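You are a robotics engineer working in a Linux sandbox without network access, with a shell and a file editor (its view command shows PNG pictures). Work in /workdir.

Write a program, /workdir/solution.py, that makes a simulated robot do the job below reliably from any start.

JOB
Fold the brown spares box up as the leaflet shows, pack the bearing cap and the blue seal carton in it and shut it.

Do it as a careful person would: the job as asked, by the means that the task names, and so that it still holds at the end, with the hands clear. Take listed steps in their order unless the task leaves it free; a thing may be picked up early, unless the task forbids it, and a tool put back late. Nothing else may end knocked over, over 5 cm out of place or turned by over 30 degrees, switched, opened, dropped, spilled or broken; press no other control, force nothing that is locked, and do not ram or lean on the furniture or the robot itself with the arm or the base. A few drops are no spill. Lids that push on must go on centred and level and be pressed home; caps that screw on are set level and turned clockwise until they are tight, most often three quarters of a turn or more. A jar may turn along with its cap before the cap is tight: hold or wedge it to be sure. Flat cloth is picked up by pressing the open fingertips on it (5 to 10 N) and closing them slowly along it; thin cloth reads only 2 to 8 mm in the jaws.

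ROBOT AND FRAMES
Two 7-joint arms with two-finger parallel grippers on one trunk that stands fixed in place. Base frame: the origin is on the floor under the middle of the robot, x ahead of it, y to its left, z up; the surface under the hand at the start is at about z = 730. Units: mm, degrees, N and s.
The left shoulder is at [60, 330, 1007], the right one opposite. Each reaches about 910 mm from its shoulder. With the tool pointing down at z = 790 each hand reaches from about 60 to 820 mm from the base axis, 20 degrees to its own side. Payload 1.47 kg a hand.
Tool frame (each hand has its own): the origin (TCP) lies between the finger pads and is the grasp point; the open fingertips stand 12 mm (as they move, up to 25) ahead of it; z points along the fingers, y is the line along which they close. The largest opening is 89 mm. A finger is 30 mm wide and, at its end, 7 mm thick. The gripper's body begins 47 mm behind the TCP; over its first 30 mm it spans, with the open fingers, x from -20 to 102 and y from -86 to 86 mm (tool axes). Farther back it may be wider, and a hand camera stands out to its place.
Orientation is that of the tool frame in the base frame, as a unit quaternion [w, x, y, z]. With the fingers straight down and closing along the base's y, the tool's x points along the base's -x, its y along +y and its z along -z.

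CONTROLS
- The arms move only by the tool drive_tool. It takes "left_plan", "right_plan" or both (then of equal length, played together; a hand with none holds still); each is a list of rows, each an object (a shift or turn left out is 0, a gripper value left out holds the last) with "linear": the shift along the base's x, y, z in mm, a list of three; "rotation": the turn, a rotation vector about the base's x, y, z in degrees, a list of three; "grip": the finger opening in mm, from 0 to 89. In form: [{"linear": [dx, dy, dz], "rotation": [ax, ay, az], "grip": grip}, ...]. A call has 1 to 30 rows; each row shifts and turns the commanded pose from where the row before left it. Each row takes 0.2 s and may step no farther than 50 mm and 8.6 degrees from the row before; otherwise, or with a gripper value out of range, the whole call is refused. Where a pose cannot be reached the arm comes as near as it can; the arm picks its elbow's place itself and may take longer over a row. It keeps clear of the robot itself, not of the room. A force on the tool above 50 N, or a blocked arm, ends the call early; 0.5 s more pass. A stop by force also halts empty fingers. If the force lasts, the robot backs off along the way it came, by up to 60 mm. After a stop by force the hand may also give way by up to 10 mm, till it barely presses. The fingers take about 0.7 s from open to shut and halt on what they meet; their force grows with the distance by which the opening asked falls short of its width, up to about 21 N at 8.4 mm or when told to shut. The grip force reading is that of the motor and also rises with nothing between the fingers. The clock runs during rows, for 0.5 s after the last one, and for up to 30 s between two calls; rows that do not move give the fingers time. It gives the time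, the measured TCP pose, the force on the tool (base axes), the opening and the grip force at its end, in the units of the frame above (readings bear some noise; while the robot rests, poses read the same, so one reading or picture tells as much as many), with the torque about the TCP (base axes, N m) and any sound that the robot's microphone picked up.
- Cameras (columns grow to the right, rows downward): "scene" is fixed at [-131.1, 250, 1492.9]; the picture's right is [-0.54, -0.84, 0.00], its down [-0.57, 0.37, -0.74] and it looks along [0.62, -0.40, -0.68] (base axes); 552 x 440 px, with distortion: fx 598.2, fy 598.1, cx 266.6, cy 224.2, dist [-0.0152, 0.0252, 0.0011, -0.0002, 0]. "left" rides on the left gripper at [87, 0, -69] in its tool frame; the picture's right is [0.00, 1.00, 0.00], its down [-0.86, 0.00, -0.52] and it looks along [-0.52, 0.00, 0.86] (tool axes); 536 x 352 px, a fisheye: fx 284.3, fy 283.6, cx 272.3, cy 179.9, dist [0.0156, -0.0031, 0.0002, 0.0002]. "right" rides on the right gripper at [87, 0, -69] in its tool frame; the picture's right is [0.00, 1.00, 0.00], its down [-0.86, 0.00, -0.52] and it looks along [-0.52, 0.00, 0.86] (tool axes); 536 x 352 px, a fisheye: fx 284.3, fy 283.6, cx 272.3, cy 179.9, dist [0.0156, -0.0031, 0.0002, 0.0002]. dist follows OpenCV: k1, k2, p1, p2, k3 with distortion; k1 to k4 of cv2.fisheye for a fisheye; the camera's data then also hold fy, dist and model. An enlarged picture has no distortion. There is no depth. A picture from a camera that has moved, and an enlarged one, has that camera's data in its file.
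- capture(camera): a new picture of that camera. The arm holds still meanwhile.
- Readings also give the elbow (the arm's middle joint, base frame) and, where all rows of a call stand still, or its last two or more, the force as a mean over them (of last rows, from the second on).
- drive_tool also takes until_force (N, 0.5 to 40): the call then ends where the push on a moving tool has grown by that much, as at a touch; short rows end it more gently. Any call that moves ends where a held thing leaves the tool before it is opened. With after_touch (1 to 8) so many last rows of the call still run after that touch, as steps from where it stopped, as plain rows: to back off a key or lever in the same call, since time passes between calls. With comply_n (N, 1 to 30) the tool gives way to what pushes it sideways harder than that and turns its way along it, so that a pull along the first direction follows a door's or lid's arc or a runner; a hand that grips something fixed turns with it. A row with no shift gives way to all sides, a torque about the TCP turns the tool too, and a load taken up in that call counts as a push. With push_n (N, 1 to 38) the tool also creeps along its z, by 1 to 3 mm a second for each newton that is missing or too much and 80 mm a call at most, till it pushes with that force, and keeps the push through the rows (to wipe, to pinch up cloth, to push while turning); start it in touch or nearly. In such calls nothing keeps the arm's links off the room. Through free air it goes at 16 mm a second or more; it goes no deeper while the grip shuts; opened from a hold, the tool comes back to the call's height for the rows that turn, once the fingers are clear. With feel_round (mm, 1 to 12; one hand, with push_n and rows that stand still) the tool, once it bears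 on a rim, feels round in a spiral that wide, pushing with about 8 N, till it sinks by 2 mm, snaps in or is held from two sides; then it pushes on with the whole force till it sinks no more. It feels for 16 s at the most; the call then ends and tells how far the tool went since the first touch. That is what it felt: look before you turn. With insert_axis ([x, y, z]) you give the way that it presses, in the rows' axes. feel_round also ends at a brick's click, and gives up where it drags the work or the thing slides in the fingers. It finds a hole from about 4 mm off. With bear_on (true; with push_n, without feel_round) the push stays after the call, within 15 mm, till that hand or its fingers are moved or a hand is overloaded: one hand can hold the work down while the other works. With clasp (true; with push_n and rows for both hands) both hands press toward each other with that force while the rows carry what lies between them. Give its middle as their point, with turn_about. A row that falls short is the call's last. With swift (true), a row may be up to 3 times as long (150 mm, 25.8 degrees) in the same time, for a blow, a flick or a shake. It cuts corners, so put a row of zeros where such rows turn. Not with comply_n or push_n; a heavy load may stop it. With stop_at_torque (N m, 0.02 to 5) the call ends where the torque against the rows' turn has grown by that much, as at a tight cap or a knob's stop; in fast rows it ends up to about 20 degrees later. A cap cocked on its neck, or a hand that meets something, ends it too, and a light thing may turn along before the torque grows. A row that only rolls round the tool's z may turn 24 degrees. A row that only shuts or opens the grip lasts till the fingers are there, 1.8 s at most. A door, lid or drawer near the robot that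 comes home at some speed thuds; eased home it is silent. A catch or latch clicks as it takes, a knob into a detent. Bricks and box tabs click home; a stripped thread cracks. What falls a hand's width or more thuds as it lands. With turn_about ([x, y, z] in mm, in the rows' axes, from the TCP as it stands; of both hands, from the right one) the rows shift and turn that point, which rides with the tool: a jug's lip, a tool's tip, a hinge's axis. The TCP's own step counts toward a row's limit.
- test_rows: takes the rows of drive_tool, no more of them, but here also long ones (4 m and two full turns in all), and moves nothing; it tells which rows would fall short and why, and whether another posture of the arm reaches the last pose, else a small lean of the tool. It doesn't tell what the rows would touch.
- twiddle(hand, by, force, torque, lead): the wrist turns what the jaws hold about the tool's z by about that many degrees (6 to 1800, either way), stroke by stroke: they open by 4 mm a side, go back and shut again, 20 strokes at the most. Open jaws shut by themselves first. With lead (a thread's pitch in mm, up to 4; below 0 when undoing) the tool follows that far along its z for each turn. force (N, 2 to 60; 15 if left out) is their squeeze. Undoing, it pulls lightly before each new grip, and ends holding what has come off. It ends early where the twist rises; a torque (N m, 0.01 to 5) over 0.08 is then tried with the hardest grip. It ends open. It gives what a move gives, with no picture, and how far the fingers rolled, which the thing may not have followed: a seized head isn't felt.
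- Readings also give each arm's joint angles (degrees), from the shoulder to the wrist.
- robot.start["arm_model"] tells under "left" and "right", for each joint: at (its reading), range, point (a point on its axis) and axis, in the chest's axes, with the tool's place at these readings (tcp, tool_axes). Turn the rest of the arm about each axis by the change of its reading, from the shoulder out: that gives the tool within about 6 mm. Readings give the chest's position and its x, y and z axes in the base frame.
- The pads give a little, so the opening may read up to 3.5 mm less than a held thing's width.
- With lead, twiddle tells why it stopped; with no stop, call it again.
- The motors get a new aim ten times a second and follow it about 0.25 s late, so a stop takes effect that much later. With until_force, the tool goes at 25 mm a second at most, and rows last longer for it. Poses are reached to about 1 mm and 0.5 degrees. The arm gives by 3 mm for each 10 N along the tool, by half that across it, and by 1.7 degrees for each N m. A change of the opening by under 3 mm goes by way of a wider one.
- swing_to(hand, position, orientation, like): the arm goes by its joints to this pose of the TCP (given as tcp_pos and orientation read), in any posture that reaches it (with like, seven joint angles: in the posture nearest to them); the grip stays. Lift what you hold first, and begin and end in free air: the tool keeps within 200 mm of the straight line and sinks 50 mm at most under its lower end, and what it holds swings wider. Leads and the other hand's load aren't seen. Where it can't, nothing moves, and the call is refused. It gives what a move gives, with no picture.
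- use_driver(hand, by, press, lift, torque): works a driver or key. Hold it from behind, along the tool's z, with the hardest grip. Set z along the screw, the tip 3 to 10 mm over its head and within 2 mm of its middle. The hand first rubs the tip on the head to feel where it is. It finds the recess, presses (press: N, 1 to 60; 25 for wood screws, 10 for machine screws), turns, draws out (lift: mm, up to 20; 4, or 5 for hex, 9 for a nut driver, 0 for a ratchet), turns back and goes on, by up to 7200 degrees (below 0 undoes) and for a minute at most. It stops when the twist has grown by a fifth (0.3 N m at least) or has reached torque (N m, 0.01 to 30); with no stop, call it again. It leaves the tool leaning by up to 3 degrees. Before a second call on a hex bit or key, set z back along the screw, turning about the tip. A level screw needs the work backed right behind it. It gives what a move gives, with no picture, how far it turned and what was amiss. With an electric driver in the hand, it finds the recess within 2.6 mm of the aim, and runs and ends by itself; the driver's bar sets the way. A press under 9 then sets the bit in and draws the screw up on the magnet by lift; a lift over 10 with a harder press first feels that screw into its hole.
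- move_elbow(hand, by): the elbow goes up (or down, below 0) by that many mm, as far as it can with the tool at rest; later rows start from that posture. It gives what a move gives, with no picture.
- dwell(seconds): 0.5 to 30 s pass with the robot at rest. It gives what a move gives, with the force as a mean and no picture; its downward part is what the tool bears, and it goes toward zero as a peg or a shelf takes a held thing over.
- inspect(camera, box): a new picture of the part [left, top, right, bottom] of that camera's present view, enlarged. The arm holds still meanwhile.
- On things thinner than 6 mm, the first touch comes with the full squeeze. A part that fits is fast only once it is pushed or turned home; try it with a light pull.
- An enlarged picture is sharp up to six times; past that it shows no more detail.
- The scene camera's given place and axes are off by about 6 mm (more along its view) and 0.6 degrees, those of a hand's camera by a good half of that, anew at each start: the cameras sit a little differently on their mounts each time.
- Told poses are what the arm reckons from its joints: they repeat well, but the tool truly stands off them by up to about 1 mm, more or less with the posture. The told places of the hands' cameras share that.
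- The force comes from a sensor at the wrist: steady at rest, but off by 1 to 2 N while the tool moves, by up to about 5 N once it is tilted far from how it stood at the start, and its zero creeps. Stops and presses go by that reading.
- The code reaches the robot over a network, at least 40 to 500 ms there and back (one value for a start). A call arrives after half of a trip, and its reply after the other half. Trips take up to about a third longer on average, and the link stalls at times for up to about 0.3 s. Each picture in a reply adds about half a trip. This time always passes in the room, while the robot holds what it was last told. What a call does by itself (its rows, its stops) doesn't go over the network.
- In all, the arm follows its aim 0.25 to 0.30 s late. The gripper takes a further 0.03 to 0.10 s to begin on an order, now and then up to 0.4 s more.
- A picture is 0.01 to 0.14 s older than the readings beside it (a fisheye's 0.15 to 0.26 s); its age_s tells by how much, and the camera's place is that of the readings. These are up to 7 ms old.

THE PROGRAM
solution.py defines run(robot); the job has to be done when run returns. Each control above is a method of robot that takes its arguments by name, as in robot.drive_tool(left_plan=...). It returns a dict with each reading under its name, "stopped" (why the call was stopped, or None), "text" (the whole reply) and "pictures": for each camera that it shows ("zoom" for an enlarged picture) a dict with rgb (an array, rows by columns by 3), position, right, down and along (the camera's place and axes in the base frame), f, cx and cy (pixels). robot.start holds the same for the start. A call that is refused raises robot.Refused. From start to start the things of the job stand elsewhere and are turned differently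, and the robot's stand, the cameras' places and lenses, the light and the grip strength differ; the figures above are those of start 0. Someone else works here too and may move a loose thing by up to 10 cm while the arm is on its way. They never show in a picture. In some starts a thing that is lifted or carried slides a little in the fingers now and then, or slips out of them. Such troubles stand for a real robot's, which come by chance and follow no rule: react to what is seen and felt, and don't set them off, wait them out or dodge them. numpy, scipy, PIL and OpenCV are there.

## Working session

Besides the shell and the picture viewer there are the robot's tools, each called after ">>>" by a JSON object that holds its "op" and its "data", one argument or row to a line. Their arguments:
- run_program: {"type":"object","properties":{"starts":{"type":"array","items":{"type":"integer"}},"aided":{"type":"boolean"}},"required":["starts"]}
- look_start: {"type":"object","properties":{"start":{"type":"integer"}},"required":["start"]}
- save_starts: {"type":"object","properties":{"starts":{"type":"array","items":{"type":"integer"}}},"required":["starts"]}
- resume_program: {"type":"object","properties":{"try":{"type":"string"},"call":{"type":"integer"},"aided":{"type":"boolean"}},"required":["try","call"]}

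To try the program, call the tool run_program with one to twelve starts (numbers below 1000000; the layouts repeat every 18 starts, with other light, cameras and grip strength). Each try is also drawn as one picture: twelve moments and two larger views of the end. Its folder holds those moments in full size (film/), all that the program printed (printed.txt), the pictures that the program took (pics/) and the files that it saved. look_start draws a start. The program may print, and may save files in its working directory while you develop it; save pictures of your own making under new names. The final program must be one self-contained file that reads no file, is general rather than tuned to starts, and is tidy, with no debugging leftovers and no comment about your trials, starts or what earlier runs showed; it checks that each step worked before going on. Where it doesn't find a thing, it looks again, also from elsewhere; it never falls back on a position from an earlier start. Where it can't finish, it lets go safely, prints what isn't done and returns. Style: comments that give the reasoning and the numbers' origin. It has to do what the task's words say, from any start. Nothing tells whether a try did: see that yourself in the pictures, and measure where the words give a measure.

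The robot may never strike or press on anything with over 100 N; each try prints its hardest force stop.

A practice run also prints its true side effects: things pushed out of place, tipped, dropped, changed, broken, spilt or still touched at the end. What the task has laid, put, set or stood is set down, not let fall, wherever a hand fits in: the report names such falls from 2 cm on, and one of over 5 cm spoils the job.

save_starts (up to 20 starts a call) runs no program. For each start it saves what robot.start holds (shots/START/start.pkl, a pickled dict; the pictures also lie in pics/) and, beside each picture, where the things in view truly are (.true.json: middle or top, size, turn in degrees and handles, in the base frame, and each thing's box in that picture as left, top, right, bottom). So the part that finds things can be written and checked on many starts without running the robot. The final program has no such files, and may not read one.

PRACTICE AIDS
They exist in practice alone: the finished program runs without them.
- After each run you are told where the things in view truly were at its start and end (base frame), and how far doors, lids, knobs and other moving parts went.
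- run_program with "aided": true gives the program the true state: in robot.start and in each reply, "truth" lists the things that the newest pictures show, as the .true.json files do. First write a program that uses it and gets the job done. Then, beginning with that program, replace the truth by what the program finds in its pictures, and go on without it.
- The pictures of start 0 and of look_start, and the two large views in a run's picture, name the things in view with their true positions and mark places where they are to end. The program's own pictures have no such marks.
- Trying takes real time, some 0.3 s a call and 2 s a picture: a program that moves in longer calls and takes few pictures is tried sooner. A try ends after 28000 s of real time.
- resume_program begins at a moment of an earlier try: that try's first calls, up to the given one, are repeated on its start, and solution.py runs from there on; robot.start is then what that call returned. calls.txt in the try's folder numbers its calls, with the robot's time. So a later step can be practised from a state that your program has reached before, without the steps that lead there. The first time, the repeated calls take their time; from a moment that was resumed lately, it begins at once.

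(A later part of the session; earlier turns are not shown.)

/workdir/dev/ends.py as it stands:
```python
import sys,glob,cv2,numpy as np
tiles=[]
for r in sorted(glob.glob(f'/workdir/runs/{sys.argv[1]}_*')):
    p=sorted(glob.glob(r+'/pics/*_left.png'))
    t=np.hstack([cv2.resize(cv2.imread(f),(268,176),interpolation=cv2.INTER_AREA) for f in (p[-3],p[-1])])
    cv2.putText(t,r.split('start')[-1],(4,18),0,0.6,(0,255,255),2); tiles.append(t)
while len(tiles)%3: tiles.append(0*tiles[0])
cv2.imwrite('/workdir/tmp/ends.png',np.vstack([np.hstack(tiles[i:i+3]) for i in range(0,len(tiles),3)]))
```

>>> {"op": "run_program", "data": {
  "starts": [54,56,58,59,62,78]
}}

```text
start 54: the program ran to its end; ended at 695 s after 361 calls; force stops 0; side effects: none; picture: runs/067_start54/film.png
truly, at the start (base frame, mm): brown spares box middle [436.0, -212.0, 731.0], turned -169.0 degrees; bearing cap middle [547.0, 160.0, 742.0], turned 86.0 degrees; brown spares box inside top [436.0, -213.0, 733.0], turned -169.0 degrees; blue seal carton middle [483.0, 58.0, 741.0], turned 143.0 degrees; brown spares box inner wall middle [404.0, -45.0, 731.0], turned to -0.0 degrees (shut 90.0, open 0.0); brown spares box wall top middle [410.0, -73.0, 731.0], turned to -0.0 degrees (shut 90.0, open 0.0); brown spares box left front ear middle [540.0, -78.0, 731.0], turned to -0.0 degrees (shut 90.0, open 0.0); brown spares box front wall middle [415.0, -101.0, 731.0], turned to -0.0 degrees (shut 90.0, open 0.0); brown spares box right side middle [311.0, -235.0, 731.0], turned to 0.0 degrees (shut 90.0, open 0.0); brown spares box back wall middle [457.0, -322.0, 731.0], turned to -0.0 degrees (shut 90.0, open 0.0); brown spares box right front ear middle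 [290.0, -125.0, 731.0], turned to -0.0 degrees (shut 90.0, open 0.0); brown spares box right back ear middle [332.0, -345.0, 731.0], turned to 0.0 degrees (shut 90.0, open 0.0); brown spares box left side middle [561.0, -188.0, 731.0], turned to 0.0 degrees (shut 90.0, open 0.0); brown spares box left back ear middle [581.0, -298.0, 731.0], turned to 0.0 degrees (shut 90.0, open 0.0); brown spares box lid middle [476.0, -427.0, 731.0], turned to 0.0 degrees (shut 90.0, open 0.0); gauge caddy middle [490.0, 395.0, 748.0], turned -90.0 degrees
truly, at the end (base frame, mm): brown spares box wall top middle [451.0, -58.0, 783.0], turned to 81.6 degrees (shut 90.0, open 0.0); brown spares box front wall middle [450.0, -54.0, 757.0], turned to 89.5 degrees (shut 90.0, open 0.0); brown spares box lid flap middle [452.0, -66.0, 764.0], turned to 88.1 degrees (shut 90.0, open 0.0); brown spares box inner wall middle [451.0, -61.0, 758.0], turned to 97.5 degrees (shut 90.0, open 0.0); brown spares box lid middle [461.0, -148.0, 784.0], turned to 91.5 degrees (shut 90.0, open 0.0); brown spares box right lid wing middle [366.0, -155.0, 764.0], turned to 95.4 degrees (shut 90.0, open 0.0); brown spares box left side middle [561.0, -129.0, 757.0], turned to 90.0 degrees (shut 90.0, open 0.0); brown spares box right side middle [359.0, -152.0, 757.0], turned to 89.7 degrees (shut 90.0, open 0.0); brown spares box back wall middle [470.0, -228.0, 757.0], turned to 87.5 degrees (shut 90.0, open 0.0); leaflet middle [799.0, -433.0, 863.0], turned -84.0 degrees; gauge caddy middle [490.0, 395.0, 748.0], turned -90.0 degrees
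truly, parts that move: brown spares box inner wall turns from 90 (shut) to 0 (open) degrees: -0 at the start, -0 to 109.1 on the way, 97.5 at the end; brown spares box wall top turns from 90 (shut) to 0 (open) degrees: -0 at the start, -0 to 96.8 on the way, 81.6 at the end; brown spares box left front ear turns from 90 (shut) to 0 (open) degrees: -0 at the start, -67.2 to 160.3 on the way, 89.6 at the end; brown spares box front wall turns from 90 (shut) to 0 (open) degrees: -0 at the start, -0 to 90.6 on the way, 89.5 at the end; brown spares box right side turns from 90 (shut) to 0 (open) degrees: 0 at the start, 0 to 153.7 on the way, 89.7 at the end; brown spares box back wall turns from 90 (shut) to 0 (open) degrees: -0 at the start, -0.1 to 90.5 on the way, 87.5 at the end; brown spares box right front ear turns from 90 (shut) to 0 (open) degrees: -0 at the start, -55.4 to 152.4 on the way, 89.6 at the end; brown spares box right back ear turns from 90 (shut) to 0 (open) degrees: 0 at the start, -55.4 to 152.7 on the way, 85.7 at the end
The box is folded, packed and shut.

start 56: the program ran to its end; ended at 830 s after 429 calls; force stops 0; side effects: none; picture: runs/067_start56/film.png
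truly, at the start (base frame, mm): brown spares box middle [635.0, -263.0, 731.0], turned -174.0 degrees; bearing cap middle [608.0, -2.0, 742.0], turned 86.0 degrees; brown spares box inside top [635.0, -264.0, 733.0], turned -174.0 degrees; blue seal carton middle [569.0, 83.0, 741.0], turned -101.0 degrees; brown spares box right back ear middle [519.0, -386.0, 731.0], turned to 0.0 degrees (shut 90.0, open 0.0); brown spares box right side middle [508.0, -275.0, 731.0], turned to 0.0 degrees (shut 90.0, open 0.0); brown spares box right lid wing middle [540.0, -495.0, 731.0], turned to 0.0 degrees (shut 90.0, open 0.0); brown spares box back wall middle [646.0, -374.0, 731.0], turned to -0.0 degrees (shut 90.0, open 0.0); brown spares box right front ear middle [498.0, -163.0, 731.0], turned to -0.0 degrees (shut 90.0, open 0.0); brown spares box lid middle [656.0, -481.0, 731.0], turned to 0.0 degrees (shut 90.0, open 0.0); brown spares box front wall middle [624.0, -151.0, 731.0], turned to -0.0 degrees (shut 90.0, open 0.0); brown spares box wall top middle [621.0, -122.0, 731.0], turned to -0.0 degrees (shut 90.0, open 0.0); brown spares box lid flap middle [666.0, -583.0, 731.0], turned to 0.0 degrees (shut 90.0, open 0.0); brown spares box left back ear middle [772.0, -362.0, 731.0], turned to 0.0 degrees (shut 90.0, open 0.0); brown spares box inner wall middle [619.0, -94.0, 731.0], turned to -0.0 degrees (shut 90.0, open 0.0); brown spares box left side middle [762.0, -250.0, 731.0], turned to 0.0 degrees (shut 90.0, open 0.0)
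truly, at the end (base frame, mm): brown spares box wall top middle [488.0, -125.0, 783.0], turned to 80.9 degrees (shut 90.0, open 0.0); brown spares box front wall middle [488.0, -122.0, 757.0], turned to 89.5 degrees (shut 90.0, open 0.0); brown spares box lid flap middle [490.0, -133.0, 765.0], turned to 88.2 degrees (shut 90.0, open 0.0); brown spares box inner wall middle [489.0, -129.0, 759.0], turned to 98.2 degrees (shut 90.0, open 0.0); brown spares box lid middle [507.0, -214.0, 784.0], turned to 91.4 degrees (shut 90.0, open 0.0); brown spares box left lid wing middle [600.0, -190.0, 764.0], turned to 94.8 degrees (shut 90.0, open 0.0); brown spares box right lid wing middle [414.0, -230.0, 764.0], turned to 95.8 degrees (shut 90.0, open 0.0); brown spares box left side middle [605.0, -185.0, 757.0], turned to 90.3 degrees (shut 90.0, open 0.0); brown spares box right side middle [407.0, -228.0, 757.0], turned to 89.9 degrees (shut 90.0, open 0.0); brown spares box back wall middle [524.0, -292.0, 757.0], turned to 87.5 degrees (shut 90.0, open 0.0); leaflet middle [958.0, -408.0, 863.0], turned -93.0 degrees; gauge caddy middle [591.0, 345.0, 748.0], turned -90.0 degrees
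truly, parts that move: brown spares box right back ear turns from 90 (shut) to 0 (open) degrees: 0 at the start, -58.8 to 153.2 on the way, 86.2 at the end; brown spares box right side turns from 90 (shut) to 0 (open) degrees: 0 at the start, 0 to 154.8 on the way, 89.9 at the end; brown spares box right lid wing turns from 90 (shut) to 0 (open) degrees: 0 at the start, 0 to 165.7 on the way, 95.8 at the end; brown spares box back wall turns from 90 (shut) to 0 (open) degrees: -0 at the start, -0.3 to 90.5 on the way, 87.5 at the end; brown spares box right front ear turns from 90 (shut) to 0 (open) degrees: -0 at the start, -58.9 to 154.8 on the way, 89.6 at the end; brown spares box lid turns from 90 (shut) to 0 (open) degrees: 0 at the start, -1.4 to 92 on the way, 91.4 at the end; brown spares box front wall turns from 90 (shut) to 0 (open) degrees: -0 at the start, -0 to 90.5 on the way, 89.5 at the end; brown spares box wall top turns from 90 (shut) to 0 (open) degrees: -0 at the start, -0 to 97.6 on the way, 80.9 at the end
The box is folded, packed and shut.

start 58: the program ran to its end; ended at 683 s after 348 calls; force stops 0; side effects: none; picture: runs/067_start58/film.png
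truly, at the start (base frame, mm): brown spares box middle [442.0, -197.0, 731.0], turned -167.0 degrees; bearing cap middle [553.0, 180.0, 742.0], turned -140.0 degrees; brown spares box inside top [443.0, -199.0, 733.0], turned -167.0 degrees; blue seal carton middle [403.0, 141.0, 741.0], turned -109.0 degrees; brown spares box back wall middle [468.0, -306.0, 731.0], turned to -0.0 degrees (shut 90.0, open 0.0); brown spares box left side middle [566.0, -168.0, 731.0], turned to 0.0 degrees (shut 90.0, open 0.0); brown spares box left back ear middle [592.0, -277.0, 731.0], turned to 0.0 degrees (shut 90.0, open 0.0); brown spares box right side middle [319.0, -226.0, 731.0], turned to 0.0 degrees (shut 90.0, open 0.0); brown spares box right back ear middle [344.0, -335.0, 731.0], turned to 0.0 degrees (shut 90.0, open 0.0); brown spares box front wall middle [417.0, -88.0, 731.0], turned to -0.0 degrees (shut 90.0, open 0.0); brown spares box lid middle [492.0, -410.0, 731.0], turned to 0.0 degrees (shut 90.0, open 0.0); brown spares box wall top middle [410.0, -59.0, 731.0], turned to -0.0 degrees (shut 90.0, open 0.0); brown spares box left lid wing middle [607.0, -387.0, 731.0], turned to 0.0 degrees (shut 90.0, open 0.0); brown spares box left front ear middle [540.0, -58.0, 731.0], turned to -0.0 degrees (shut 90.0, open 0.0); brown spares box right lid wing middle [379.0, -440.0, 731.0], turned to 0.0 degrees (shut 90.0, open 0.0); brown spares box right front ear middle [293.0, -116.0, 731.0], turned to -0.0 degrees (shut 90.0, open 0.0)
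truly, at the end (base frame, mm): brown spares box wall top middle [449.0, -36.0, 783.0], turned to 81.5 degrees (shut 90.0, open 0.0); brown spares box front wall middle [448.0, -33.0, 757.0], turned to 89.5 degrees (shut 90.0, open 0.0); brown spares box lid flap middle [450.0, -44.0, 763.0], turned to 87.7 degrees (shut 90.0, open 0.0); brown spares box inner wall middle [450.0, -40.0, 758.0], turned to 97.6 degrees (shut 90.0, open 0.0); brown spares box lid middle [466.0, -125.0, 783.0], turned to 92.0 degrees (shut 90.0, open 0.0); brown spares box left lid wing middle [559.0, -103.0, 763.0], turned to 94.4 degrees (shut 90.0, open 0.0); brown spares box right lid wing middle [372.0, -139.0, 763.0], turned to 95.9 degrees (shut 90.0, open 0.0); brown spares box left side middle [564.0, -99.0, 757.0], turned to 90.0 degrees (shut 90.0, open 0.0); brown spares box back wall middle [481.0, -204.0, 757.0], turned to 87.5 degrees (shut 90.0, open 0.0); brown spares box right side middle [365.0, -137.0, 757.0], turned to 90.0 degrees (shut 90.0, open 0.0); leaflet middle [834.0, -260.0, 863.0], turned -88.0 degrees
truly, parts that move: brown spares box back wall turns from 90 (shut) to 0 (open) degrees: -0 at the start, -0.1 to 90.5 on the way, 87.5 at the end; brown spares box left side turns from 90 (shut) to 0 (open) degrees: 0 at the start, 0 to 156.5 on the way, 90 at the end; brown spares box left back ear turns from 90 (shut) to 0 (open) degrees: 0 at the start, -64.2 to 158.9 on the way, 89.3 at the end; brown spares box right side turns from 90 (shut) to 0 (open) degrees: 0 at the start, 0 to 154 on the way, 90 at the end; brown spares box right back ear turns from 90 (shut) to 0 (open) degrees: 0 at the start, -56.3 to 153.4 on the way, 86.4 at the end; brown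 spares box front wall turns from 90 (shut) to 0 (open) degrees: -0 at the start, -0 to 90.5 on the way, 89.5 at the end; brown spares box lid turns from 90 (shut) to 0 (open) degrees: 0 at the start, -0.2 to 92.2 on the way, 92 at the end; brown spares box wall top turns from 90 (shut) to 0 (open) degrees: -0 at the start, -0 to 97.3 on the way, 81.5 at the end
The box is folded, packed and shut.

start 59: the program ran to its end; ended at 666 s after 348 calls; force stops 0; side effects: none; picture: runs/067_start59/film.png
truly, at the start (base frame, mm): brown spares box middle [462.0, -151.0, 731.0], turned 173.0 degrees; bearing cap middle [540.0, 170.0, 742.0], turned -7.0 degrees; brown spares box inside top [462.0, -152.0, 733.0], turned 173.0 degrees; blue seal carton middle [665.0, 45.0, 741.0], turned -91.0 degrees; brown spares box back wall middle [449.0, -262.0, 731.0], turned to -0.0 degrees (shut 90.0, open 0.0); brown spares box right back ear middle [323.0, -246.0, 731.0], turned to 0.0 degrees (shut 90.0, open 0.0); brown spares box right side middle [336.0, -135.0, 731.0], turned to 0.0 degrees (shut 90.0, open 0.0); brown spares box lid middle [436.0, -368.0, 731.0], turned to 0.0 degrees (shut 90.0, open 0.0); brown spares box left back ear middle [575.0, -277.0, 731.0], turned to 0.0 degrees (shut 90.0, open 0.0); brown spares box front wall middle [475.0, -39.0, 731.0], turned to -0.0 degrees (shut 90.0, open 0.0); brown spares box left side middle [588.0, -166.0, 731.0], turned to 0.0 degrees (shut 90.0, open 0.0); brown spares box right lid wing middle [319.0, -358.0, 731.0], turned to 0.0 degrees (shut 90.0, open 0.0); brown spares box right front ear middle [349.0, -24.0, 731.0], turned to -0.0 degrees (shut 90.0, open 0.0); brown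 spares box inner wall middle [482.0, 18.0, 731.0], turned to -0.0 degrees (shut 90.0, open 0.0); brown spares box wall top middle [479.0, -10.0, 731.0], turned to -0.0 degrees (shut 90.0, open 0.0); brown spares box left lid wing middle [551.0, -386.0, 731.0], turned to 0.0 degrees (shut 90.0, open 0.0)
truly, at the end (base frame, mm): brown spares box wall top middle [469.0, -29.0, 783.0], turned to 82.1 degrees (shut 90.0, open 0.0); brown spares box front wall middle [468.0, -26.0, 757.0], turned to 89.5 degrees (shut 90.0, open 0.0); brown spares box lid flap middle [469.0, -38.0, 765.0], turned to 88.1 degrees (shut 90.0, open 0.0); brown spares box inner wall middle [469.0, -33.0, 758.0], turned to 97.0 degrees (shut 90.0, open 0.0); brown spares box lid middle [475.0, -120.0, 784.0], turned to 91.4 degrees (shut 90.0, open 0.0); brown spares box right side middle [374.0, -120.0, 757.0], turned to 89.9 degrees (shut 90.0, open 0.0); brown spares box left side middle [576.0, -105.0, 757.0], turned to 89.9 degrees (shut 90.0, open 0.0); brown spares box back wall middle [481.0, -200.0, 757.0], turned to 87.5 degrees (shut 90.0, open 0.0); leaflet middle [838.0, -283.0, 863.0], turned -79.0 degrees; gauge caddy middle [490.0, 445.0, 748.0], turned -90.0 degrees
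truly, parts that move: brown spares box back wall turns from 90 (shut) to 0 (open) degrees: -0 at the start, -0.1 to 90.5 on the way, 87.5 at the end; brown spares box right back ear turns from 90 (shut) to 0 (open) degrees: 0 at the start, -52.1 to 153.2 on the way, 85.8 at the end; brown spares box right side turns from 90 (shut) to 0 (open) degrees: 0 at the start, 0 to 152.8 on the way, 89.9 at the end; brown spares box lid turns from 90 (shut) to 0 (open) degrees: 0 at the start, -1.2 to 91.9 on the way, 91.4 at the end; brown spares box left back ear turns from 90 (shut) to 0 (open) degrees: 0 at the start, -65.5 to 157.7 on the way, 88.2 at the end; brown spares box front wall turns from 90 (shut) to 0 (open) degrees: -0 at the start, -0 to 90.5 on the way, 89.5 at the end; brown spares box left side turns from 90 (shut) to 0 (open) degrees: 0 at the start, 0 to 156.9 on the way, 89.9 at the end; brown spares box right lid wing turns from 90 (shut) to 0 (open) degrees: 0 at the start, 0 to 165.3 on the way, 95.3 at the end
The box is folded, packed and shut.

start 62: the program ran to its end; ended at 678 s after 350 calls; force stops 0; side effects: none; picture: runs/067_start62/film.png
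truly, at the start (base frame, mm): brown spares box middle [497.0, -330.0, 731.0], turned 166.0 degrees; bearing cap middle [537.0, 137.0, 742.0], turned -169.0 degrees; brown spares box inside top [496.0, -331.0, 733.0], turned 166.0 degrees; blue seal carton middle [450.0, -36.0, 741.0], turned 121.0 degrees; brown spares box back wall middle [469.0, -438.0, 731.0], turned to -0.0 degrees (shut 90.0, open 0.0); brown spares box right back ear middle [346.0, -407.0, 731.0], turned to 0.0 degrees (shut 90.0, open 0.0); brown spares box right side middle [373.0, -298.0, 731.0], turned to 0.0 degrees (shut 90.0, open 0.0); brown spares box inner wall middle [538.0, -165.0, 731.0], turned to -0.0 degrees (shut 90.0, open 0.0); brown spares box lid middle [442.0, -542.0, 731.0], turned to 0.0 degrees (shut 90.0, open 0.0); brown spares box right front ear middle [401.0, -189.0, 731.0], turned to -0.0 degrees (shut 90.0, open 0.0); brown spares box right lid wing middle [328.0, -516.0, 731.0], turned to 0.0 degrees (shut 90.0, open 0.0); brown spares box wall top middle [531.0, -193.0, 731.0], turned to -0.0 degrees (shut 90.0, open 0.0); brown spares box left back ear middle [592.0, -469.0, 731.0], turned to 0.0 degrees (shut 90.0, open 0.0); brown spares box front wall middle [524.0, -221.0, 731.0], turned to -0.0 degrees (shut 90.0, open 0.0); brown spares box left side middle [620.0, -361.0, 731.0], turned to 0.0 degrees (shut 90.0, open 0.0); brown spares box left lid wing middle [555.0, -574.0, 731.0], turned to 0.0 degrees (shut 90.0, open 0.0)
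truly, at the end (base frame, mm): brown spares box wall top middle [389.0, -110.0, 783.0], turned to 81.3 degrees (shut 90.0, open 0.0); brown spares box front wall middle [389.0, -107.0, 757.0], turned to 89.5 degrees (shut 90.0, open 0.0); brown spares box lid flap middle [391.0, -119.0, 763.0], turned to 87.8 degrees (shut 90.0, open 0.0); brown spares box inner wall middle [390.0, -114.0, 758.0], turned to 97.8 degrees (shut 90.0, open 0.0); brown spares box lid middle [404.0, -200.0, 783.0], turned to 91.9 degrees (shut 90.0, open 0.0); brown spares box left lid wing middle [498.0, -181.0, 764.0], turned to 95.2 degrees (shut 90.0, open 0.0); brown spares box right lid wing middle [310.0, -212.0, 764.0], turned to 95.4 degrees (shut 90.0, open 0.0); brown spares box left side middle [503.0, -176.0, 757.0], turned to 90.0 degrees (shut 90.0, open 0.0); brown spares box right side middle [303.0, -209.0, 757.0], turned to 89.9 degrees (shut 90.0, open 0.0); brown spares box back wall middle [417.0, -279.0, 757.0], turned to 87.5 degrees (shut 90.0, open 0.0); gauge caddy middle [491.0, 345.0, 748.0], turned -90.0 degrees; leaflet middle [863.0, -429.0, 863.0], turned -87.0 degrees
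truly, parts that move: brown spares box back wall turns from 90 (shut) to 0 (open) degrees: -0 at the start, -0.2 to 90.5 on the way, 87.5 at the end; brown spares box right back ear turns from 90 (shut) to 0 (open) degrees: 0 at the start, -51.7 to 153.8 on the way, 89.5 at the end; brown spares box right side turns from 90 (shut) to 0 (open) degrees: 0 at the start, 0 to 152.7 on the way, 89.9 at the end; brown spares box inner wall turns from 90 (shut) to 0 (open) degrees: -0 at the start, -0 to 109.2 on the way, 97.8 at the end; brown spares box lid turns from 90 (shut) to 0 (open) degrees: 0 at the start, -0.2 to 92.3 on the way, 91.9 at the end; brown spares box right front ear turns from 90 (shut) to 0 (open) degrees: -0 at the start, -51.7 to 152.1 on the way, 89.6 at the end; brown spares box right lid wing turns from 90 (shut) to 0 (open) degrees: 0 at the start, 0 to 165.2 on the way, 95.4 at the end; brown spares box wall top turns from 90 (shut) to 0 (open) degrees: -0 at the start, -0 to 97.5 on the way, 81.3 at the end
The box is folded, packed and shut.

start 78: the program ran to its end; ended at 927 s after 401 calls; force stops 0; side effects: none; picture: runs/067_start78/film.png
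truly, at the start (base frame, mm): brown spares box middle [417.0, -201.0, 731.0], turned 154.0 degrees; bearing cap middle [450.0, 87.0, 742.0], turned 171.0 degrees; brown spares box inside top [417.0, -202.0, 733.0], turned 154.0 degrees; blue seal carton middle [295.0, 138.0, 741.0], turned -139.0 degrees; brown spares box back wall middle [369.0, -302.0, 731.0], turned to -0.0 degrees (shut 90.0, open 0.0); brown spares box right back ear middle [255.0, -246.0, 731.0], turned to 0.0 degrees (shut 90.0, open 0.0); brown spares box left back ear middle [483.0, -356.0, 731.0], turned to 0.0 degrees (shut 90.0, open 0.0); brown spares box right side middle [303.0, -145.0, 731.0], turned to 0.0 degrees (shut 90.0, open 0.0); brown spares box inner wall middle [491.0, -48.0, 731.0], turned to -0.0 degrees (shut 90.0, open 0.0); brown spares box lid middle [322.0, -398.0, 731.0], turned to 0.0 degrees (shut 90.0, open 0.0); brown spares box left side middle [532.0, -256.0, 731.0], turned to 0.0 degrees (shut 90.0, open 0.0); brown spares box wall top middle [479.0, -73.0, 731.0], turned to -0.0 degrees (shut 90.0, open 0.0); brown spares box front wall middle [466.0, -99.0, 731.0], turned to -0.0 degrees (shut 90.0, open 0.0); brown spares box right lid wing middle [216.0, -351.0, 731.0], turned to 0.0 degrees (shut 90.0, open 0.0); brown spares box right front ear middle [352.0, -44.0, 731.0], turned to -0.0 degrees (shut 90.0, open 0.0); brown spares box left lid wing middle [426.0, -452.0, 731.0], turned to 0.0 degrees (shut 90.0, open 0.0)
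truly, at the end (base frame, mm): brown spares box wall top middle [485.0, 12.0, 783.0], turned to 81.0 degrees (shut 90.0, open 0.0); brown spares box lid flap middle [485.0, 4.0, 766.0], turned to 88.5 degrees (shut 90.0, open 0.0); brown spares box front wall middle [485.0, 15.0, 757.0], turned to 89.5 degrees (shut 90.0, open 0.0); leaflet middle [706.0, -405.0, 863.0], turned -104.0 degrees; brown spares box inner wall middle [485.0, 8.0, 758.0], turned to 98.1 degrees (shut 90.0, open 0.0); brown spares box lid middle [485.0, -79.0, 785.0], turned to 90.9 degrees (shut 90.0, open 0.0); brown spares box right lid wing middle [391.0, -76.0, 765.0], turned to 97.0 degrees (shut 90.0, open 0.0); brown spares box left side middle [587.0, -71.0, 757.0], turned to 90.1 degrees (shut 90.0, open 0.0); brown spares box right side middle [384.0, -72.0, 757.0], turned to 89.9 degrees (shut 90.0, open 0.0); brown spares box back wall middle [486.0, -159.0, 757.0], turned to 87.4 degrees (shut 90.0, open 0.0); red stock carton middle [738.0, 140.0, 750.0], turned -89.0 degrees; gauge caddy middle [390.0, 395.0, 748.0], turned -90.0 degrees; green stock carton middle [738.0, 260.0, 745.0], turned -94.0 degrees; white stock carton middle [738.0, 20.0, 742.0], turned -92.0 degrees; yellow stock carton middle [738.0, 380.0, 747.0], turned -87.0 degrees; purple stock carton middle [828.0, 140.0, 755.0], turned -94.0 degrees
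truly, parts that move: brown spares box back wall turns from 90 (shut) to 0 (open) degrees: -0 at the start, -0.1 to 90.5 on the way, 87.4 at the end; brown spares box right back ear turns from 90 (shut) to 0 (open) degrees: 0 at the start, -56.7 to 151.8 on the way, 86.7 at the end; brown spares box left back ear turns from 90 (shut) to 0 (open) degrees: 0 at the start, -66.6 to 159.8 on the way, 89.6 at the end; brown spares box right side turns from 90 (shut) to 0 (open) degrees: 0 at the start, 0 to 154.1 on the way, 89.9 at the end; brown spares box inner wall turns from 90 (shut) to 0 (open) degrees: -0 at the start, -0 to 109.8 on the way, 98.1 at the end; brown spares box lid turns from 90 (shut) to 0 (open) degrees: 0 at the start, -1.3 to 91.9 on the way, 90.9 at the end; brown spares box left side turns from 90 (shut) to 0 (open) degrees: 0 at the start, 0 to 157.2 on the way, 90.1 at the end; brown spares box wall top turns from 90 (shut) to 0 (open) degrees: -0 at the start, -0 to 97.5 on the way, 81 at the end
The box is folded, packed and shut.
```

```bash
cd /workdir && python3 dev/ends.py 067 && cmp solution.py tmp/final65.py && cmp solution.py runs/067_start54/solution.py; grep -H . runs/067_*/printed.txt | cut -c1-120
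```

```text
runs/067_start54/printed.txt:The box is folded, packed and shut.
runs/067_start56/printed.txt:The box is folded, packed and shut.
runs/067_start58/printed.txt:The box is folded, packed and shut.
runs/067_start59/printed.txt:The box is folded, packed and shut.
runs/067_start62/printed.txt:The box is folded, packed and shut.
runs/067_start78/printed.txt:The box is folded, packed and shut.
```

View /workdir/tmp/ends.png

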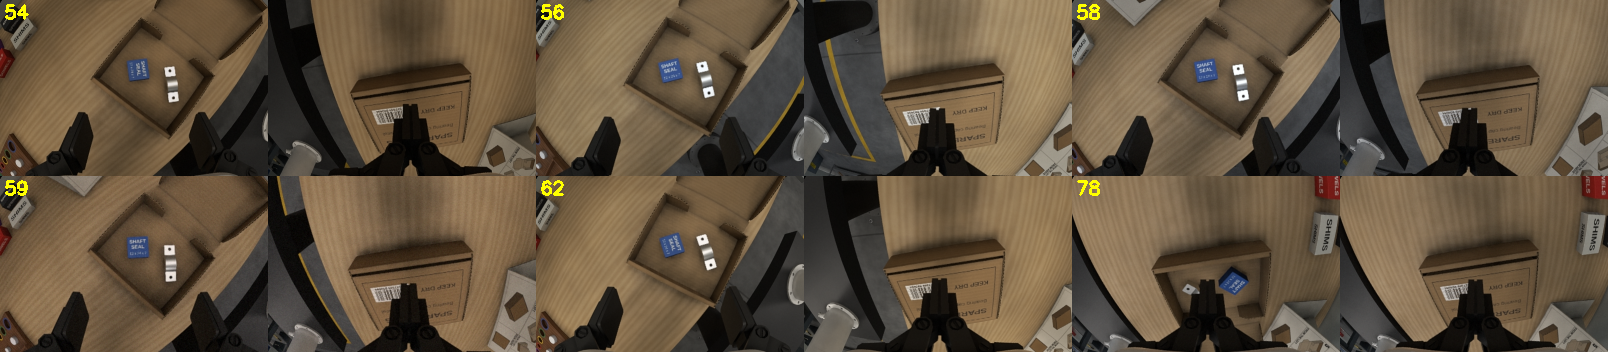

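```bash
cd /workdir && python3 - <<'E'
import cv2,numpy as np,glob
p=sorted(glob.glob('runs/067_start78/pics/*_left.png'))[-4:]
ims=[]
for f in p:
    t=cv2.imread(f); cv2.putText(t,f[-12:-9],(4,18),0,0.6,(0,255,255),2); ims.append(t)
cv2.imwrite('tmp/a.png',np.vstack([np.hstack(ims[:2]),np.hstack(ims[2:])]))
E
```

```text
(no output)
```

View /workdir/tmp/a.png

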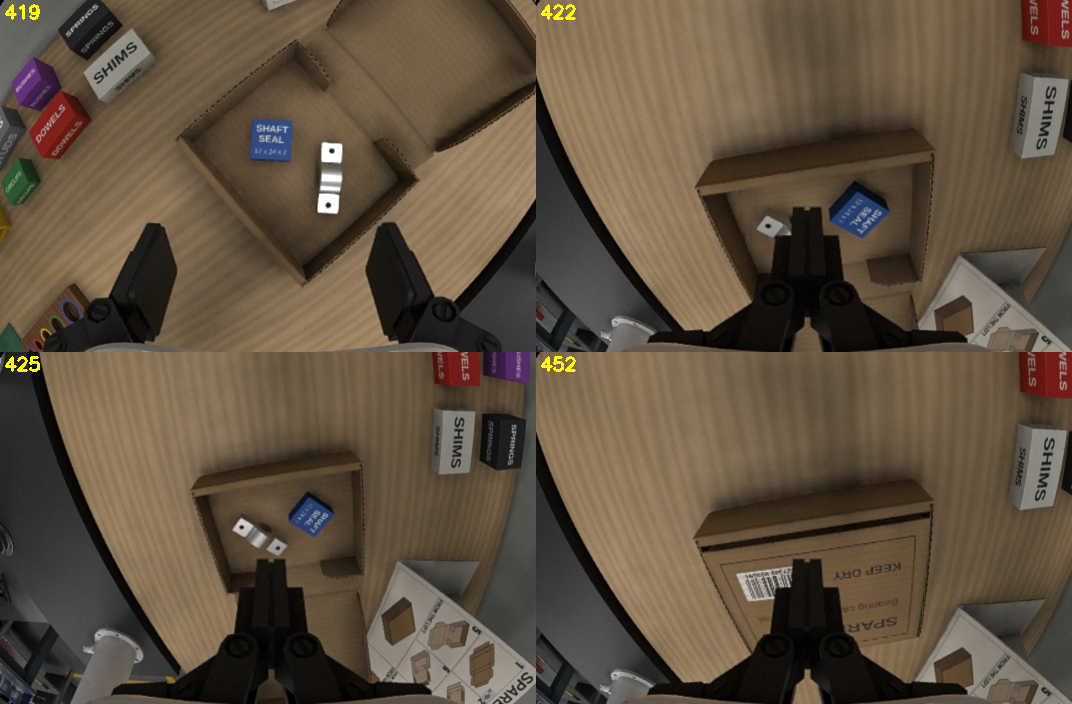

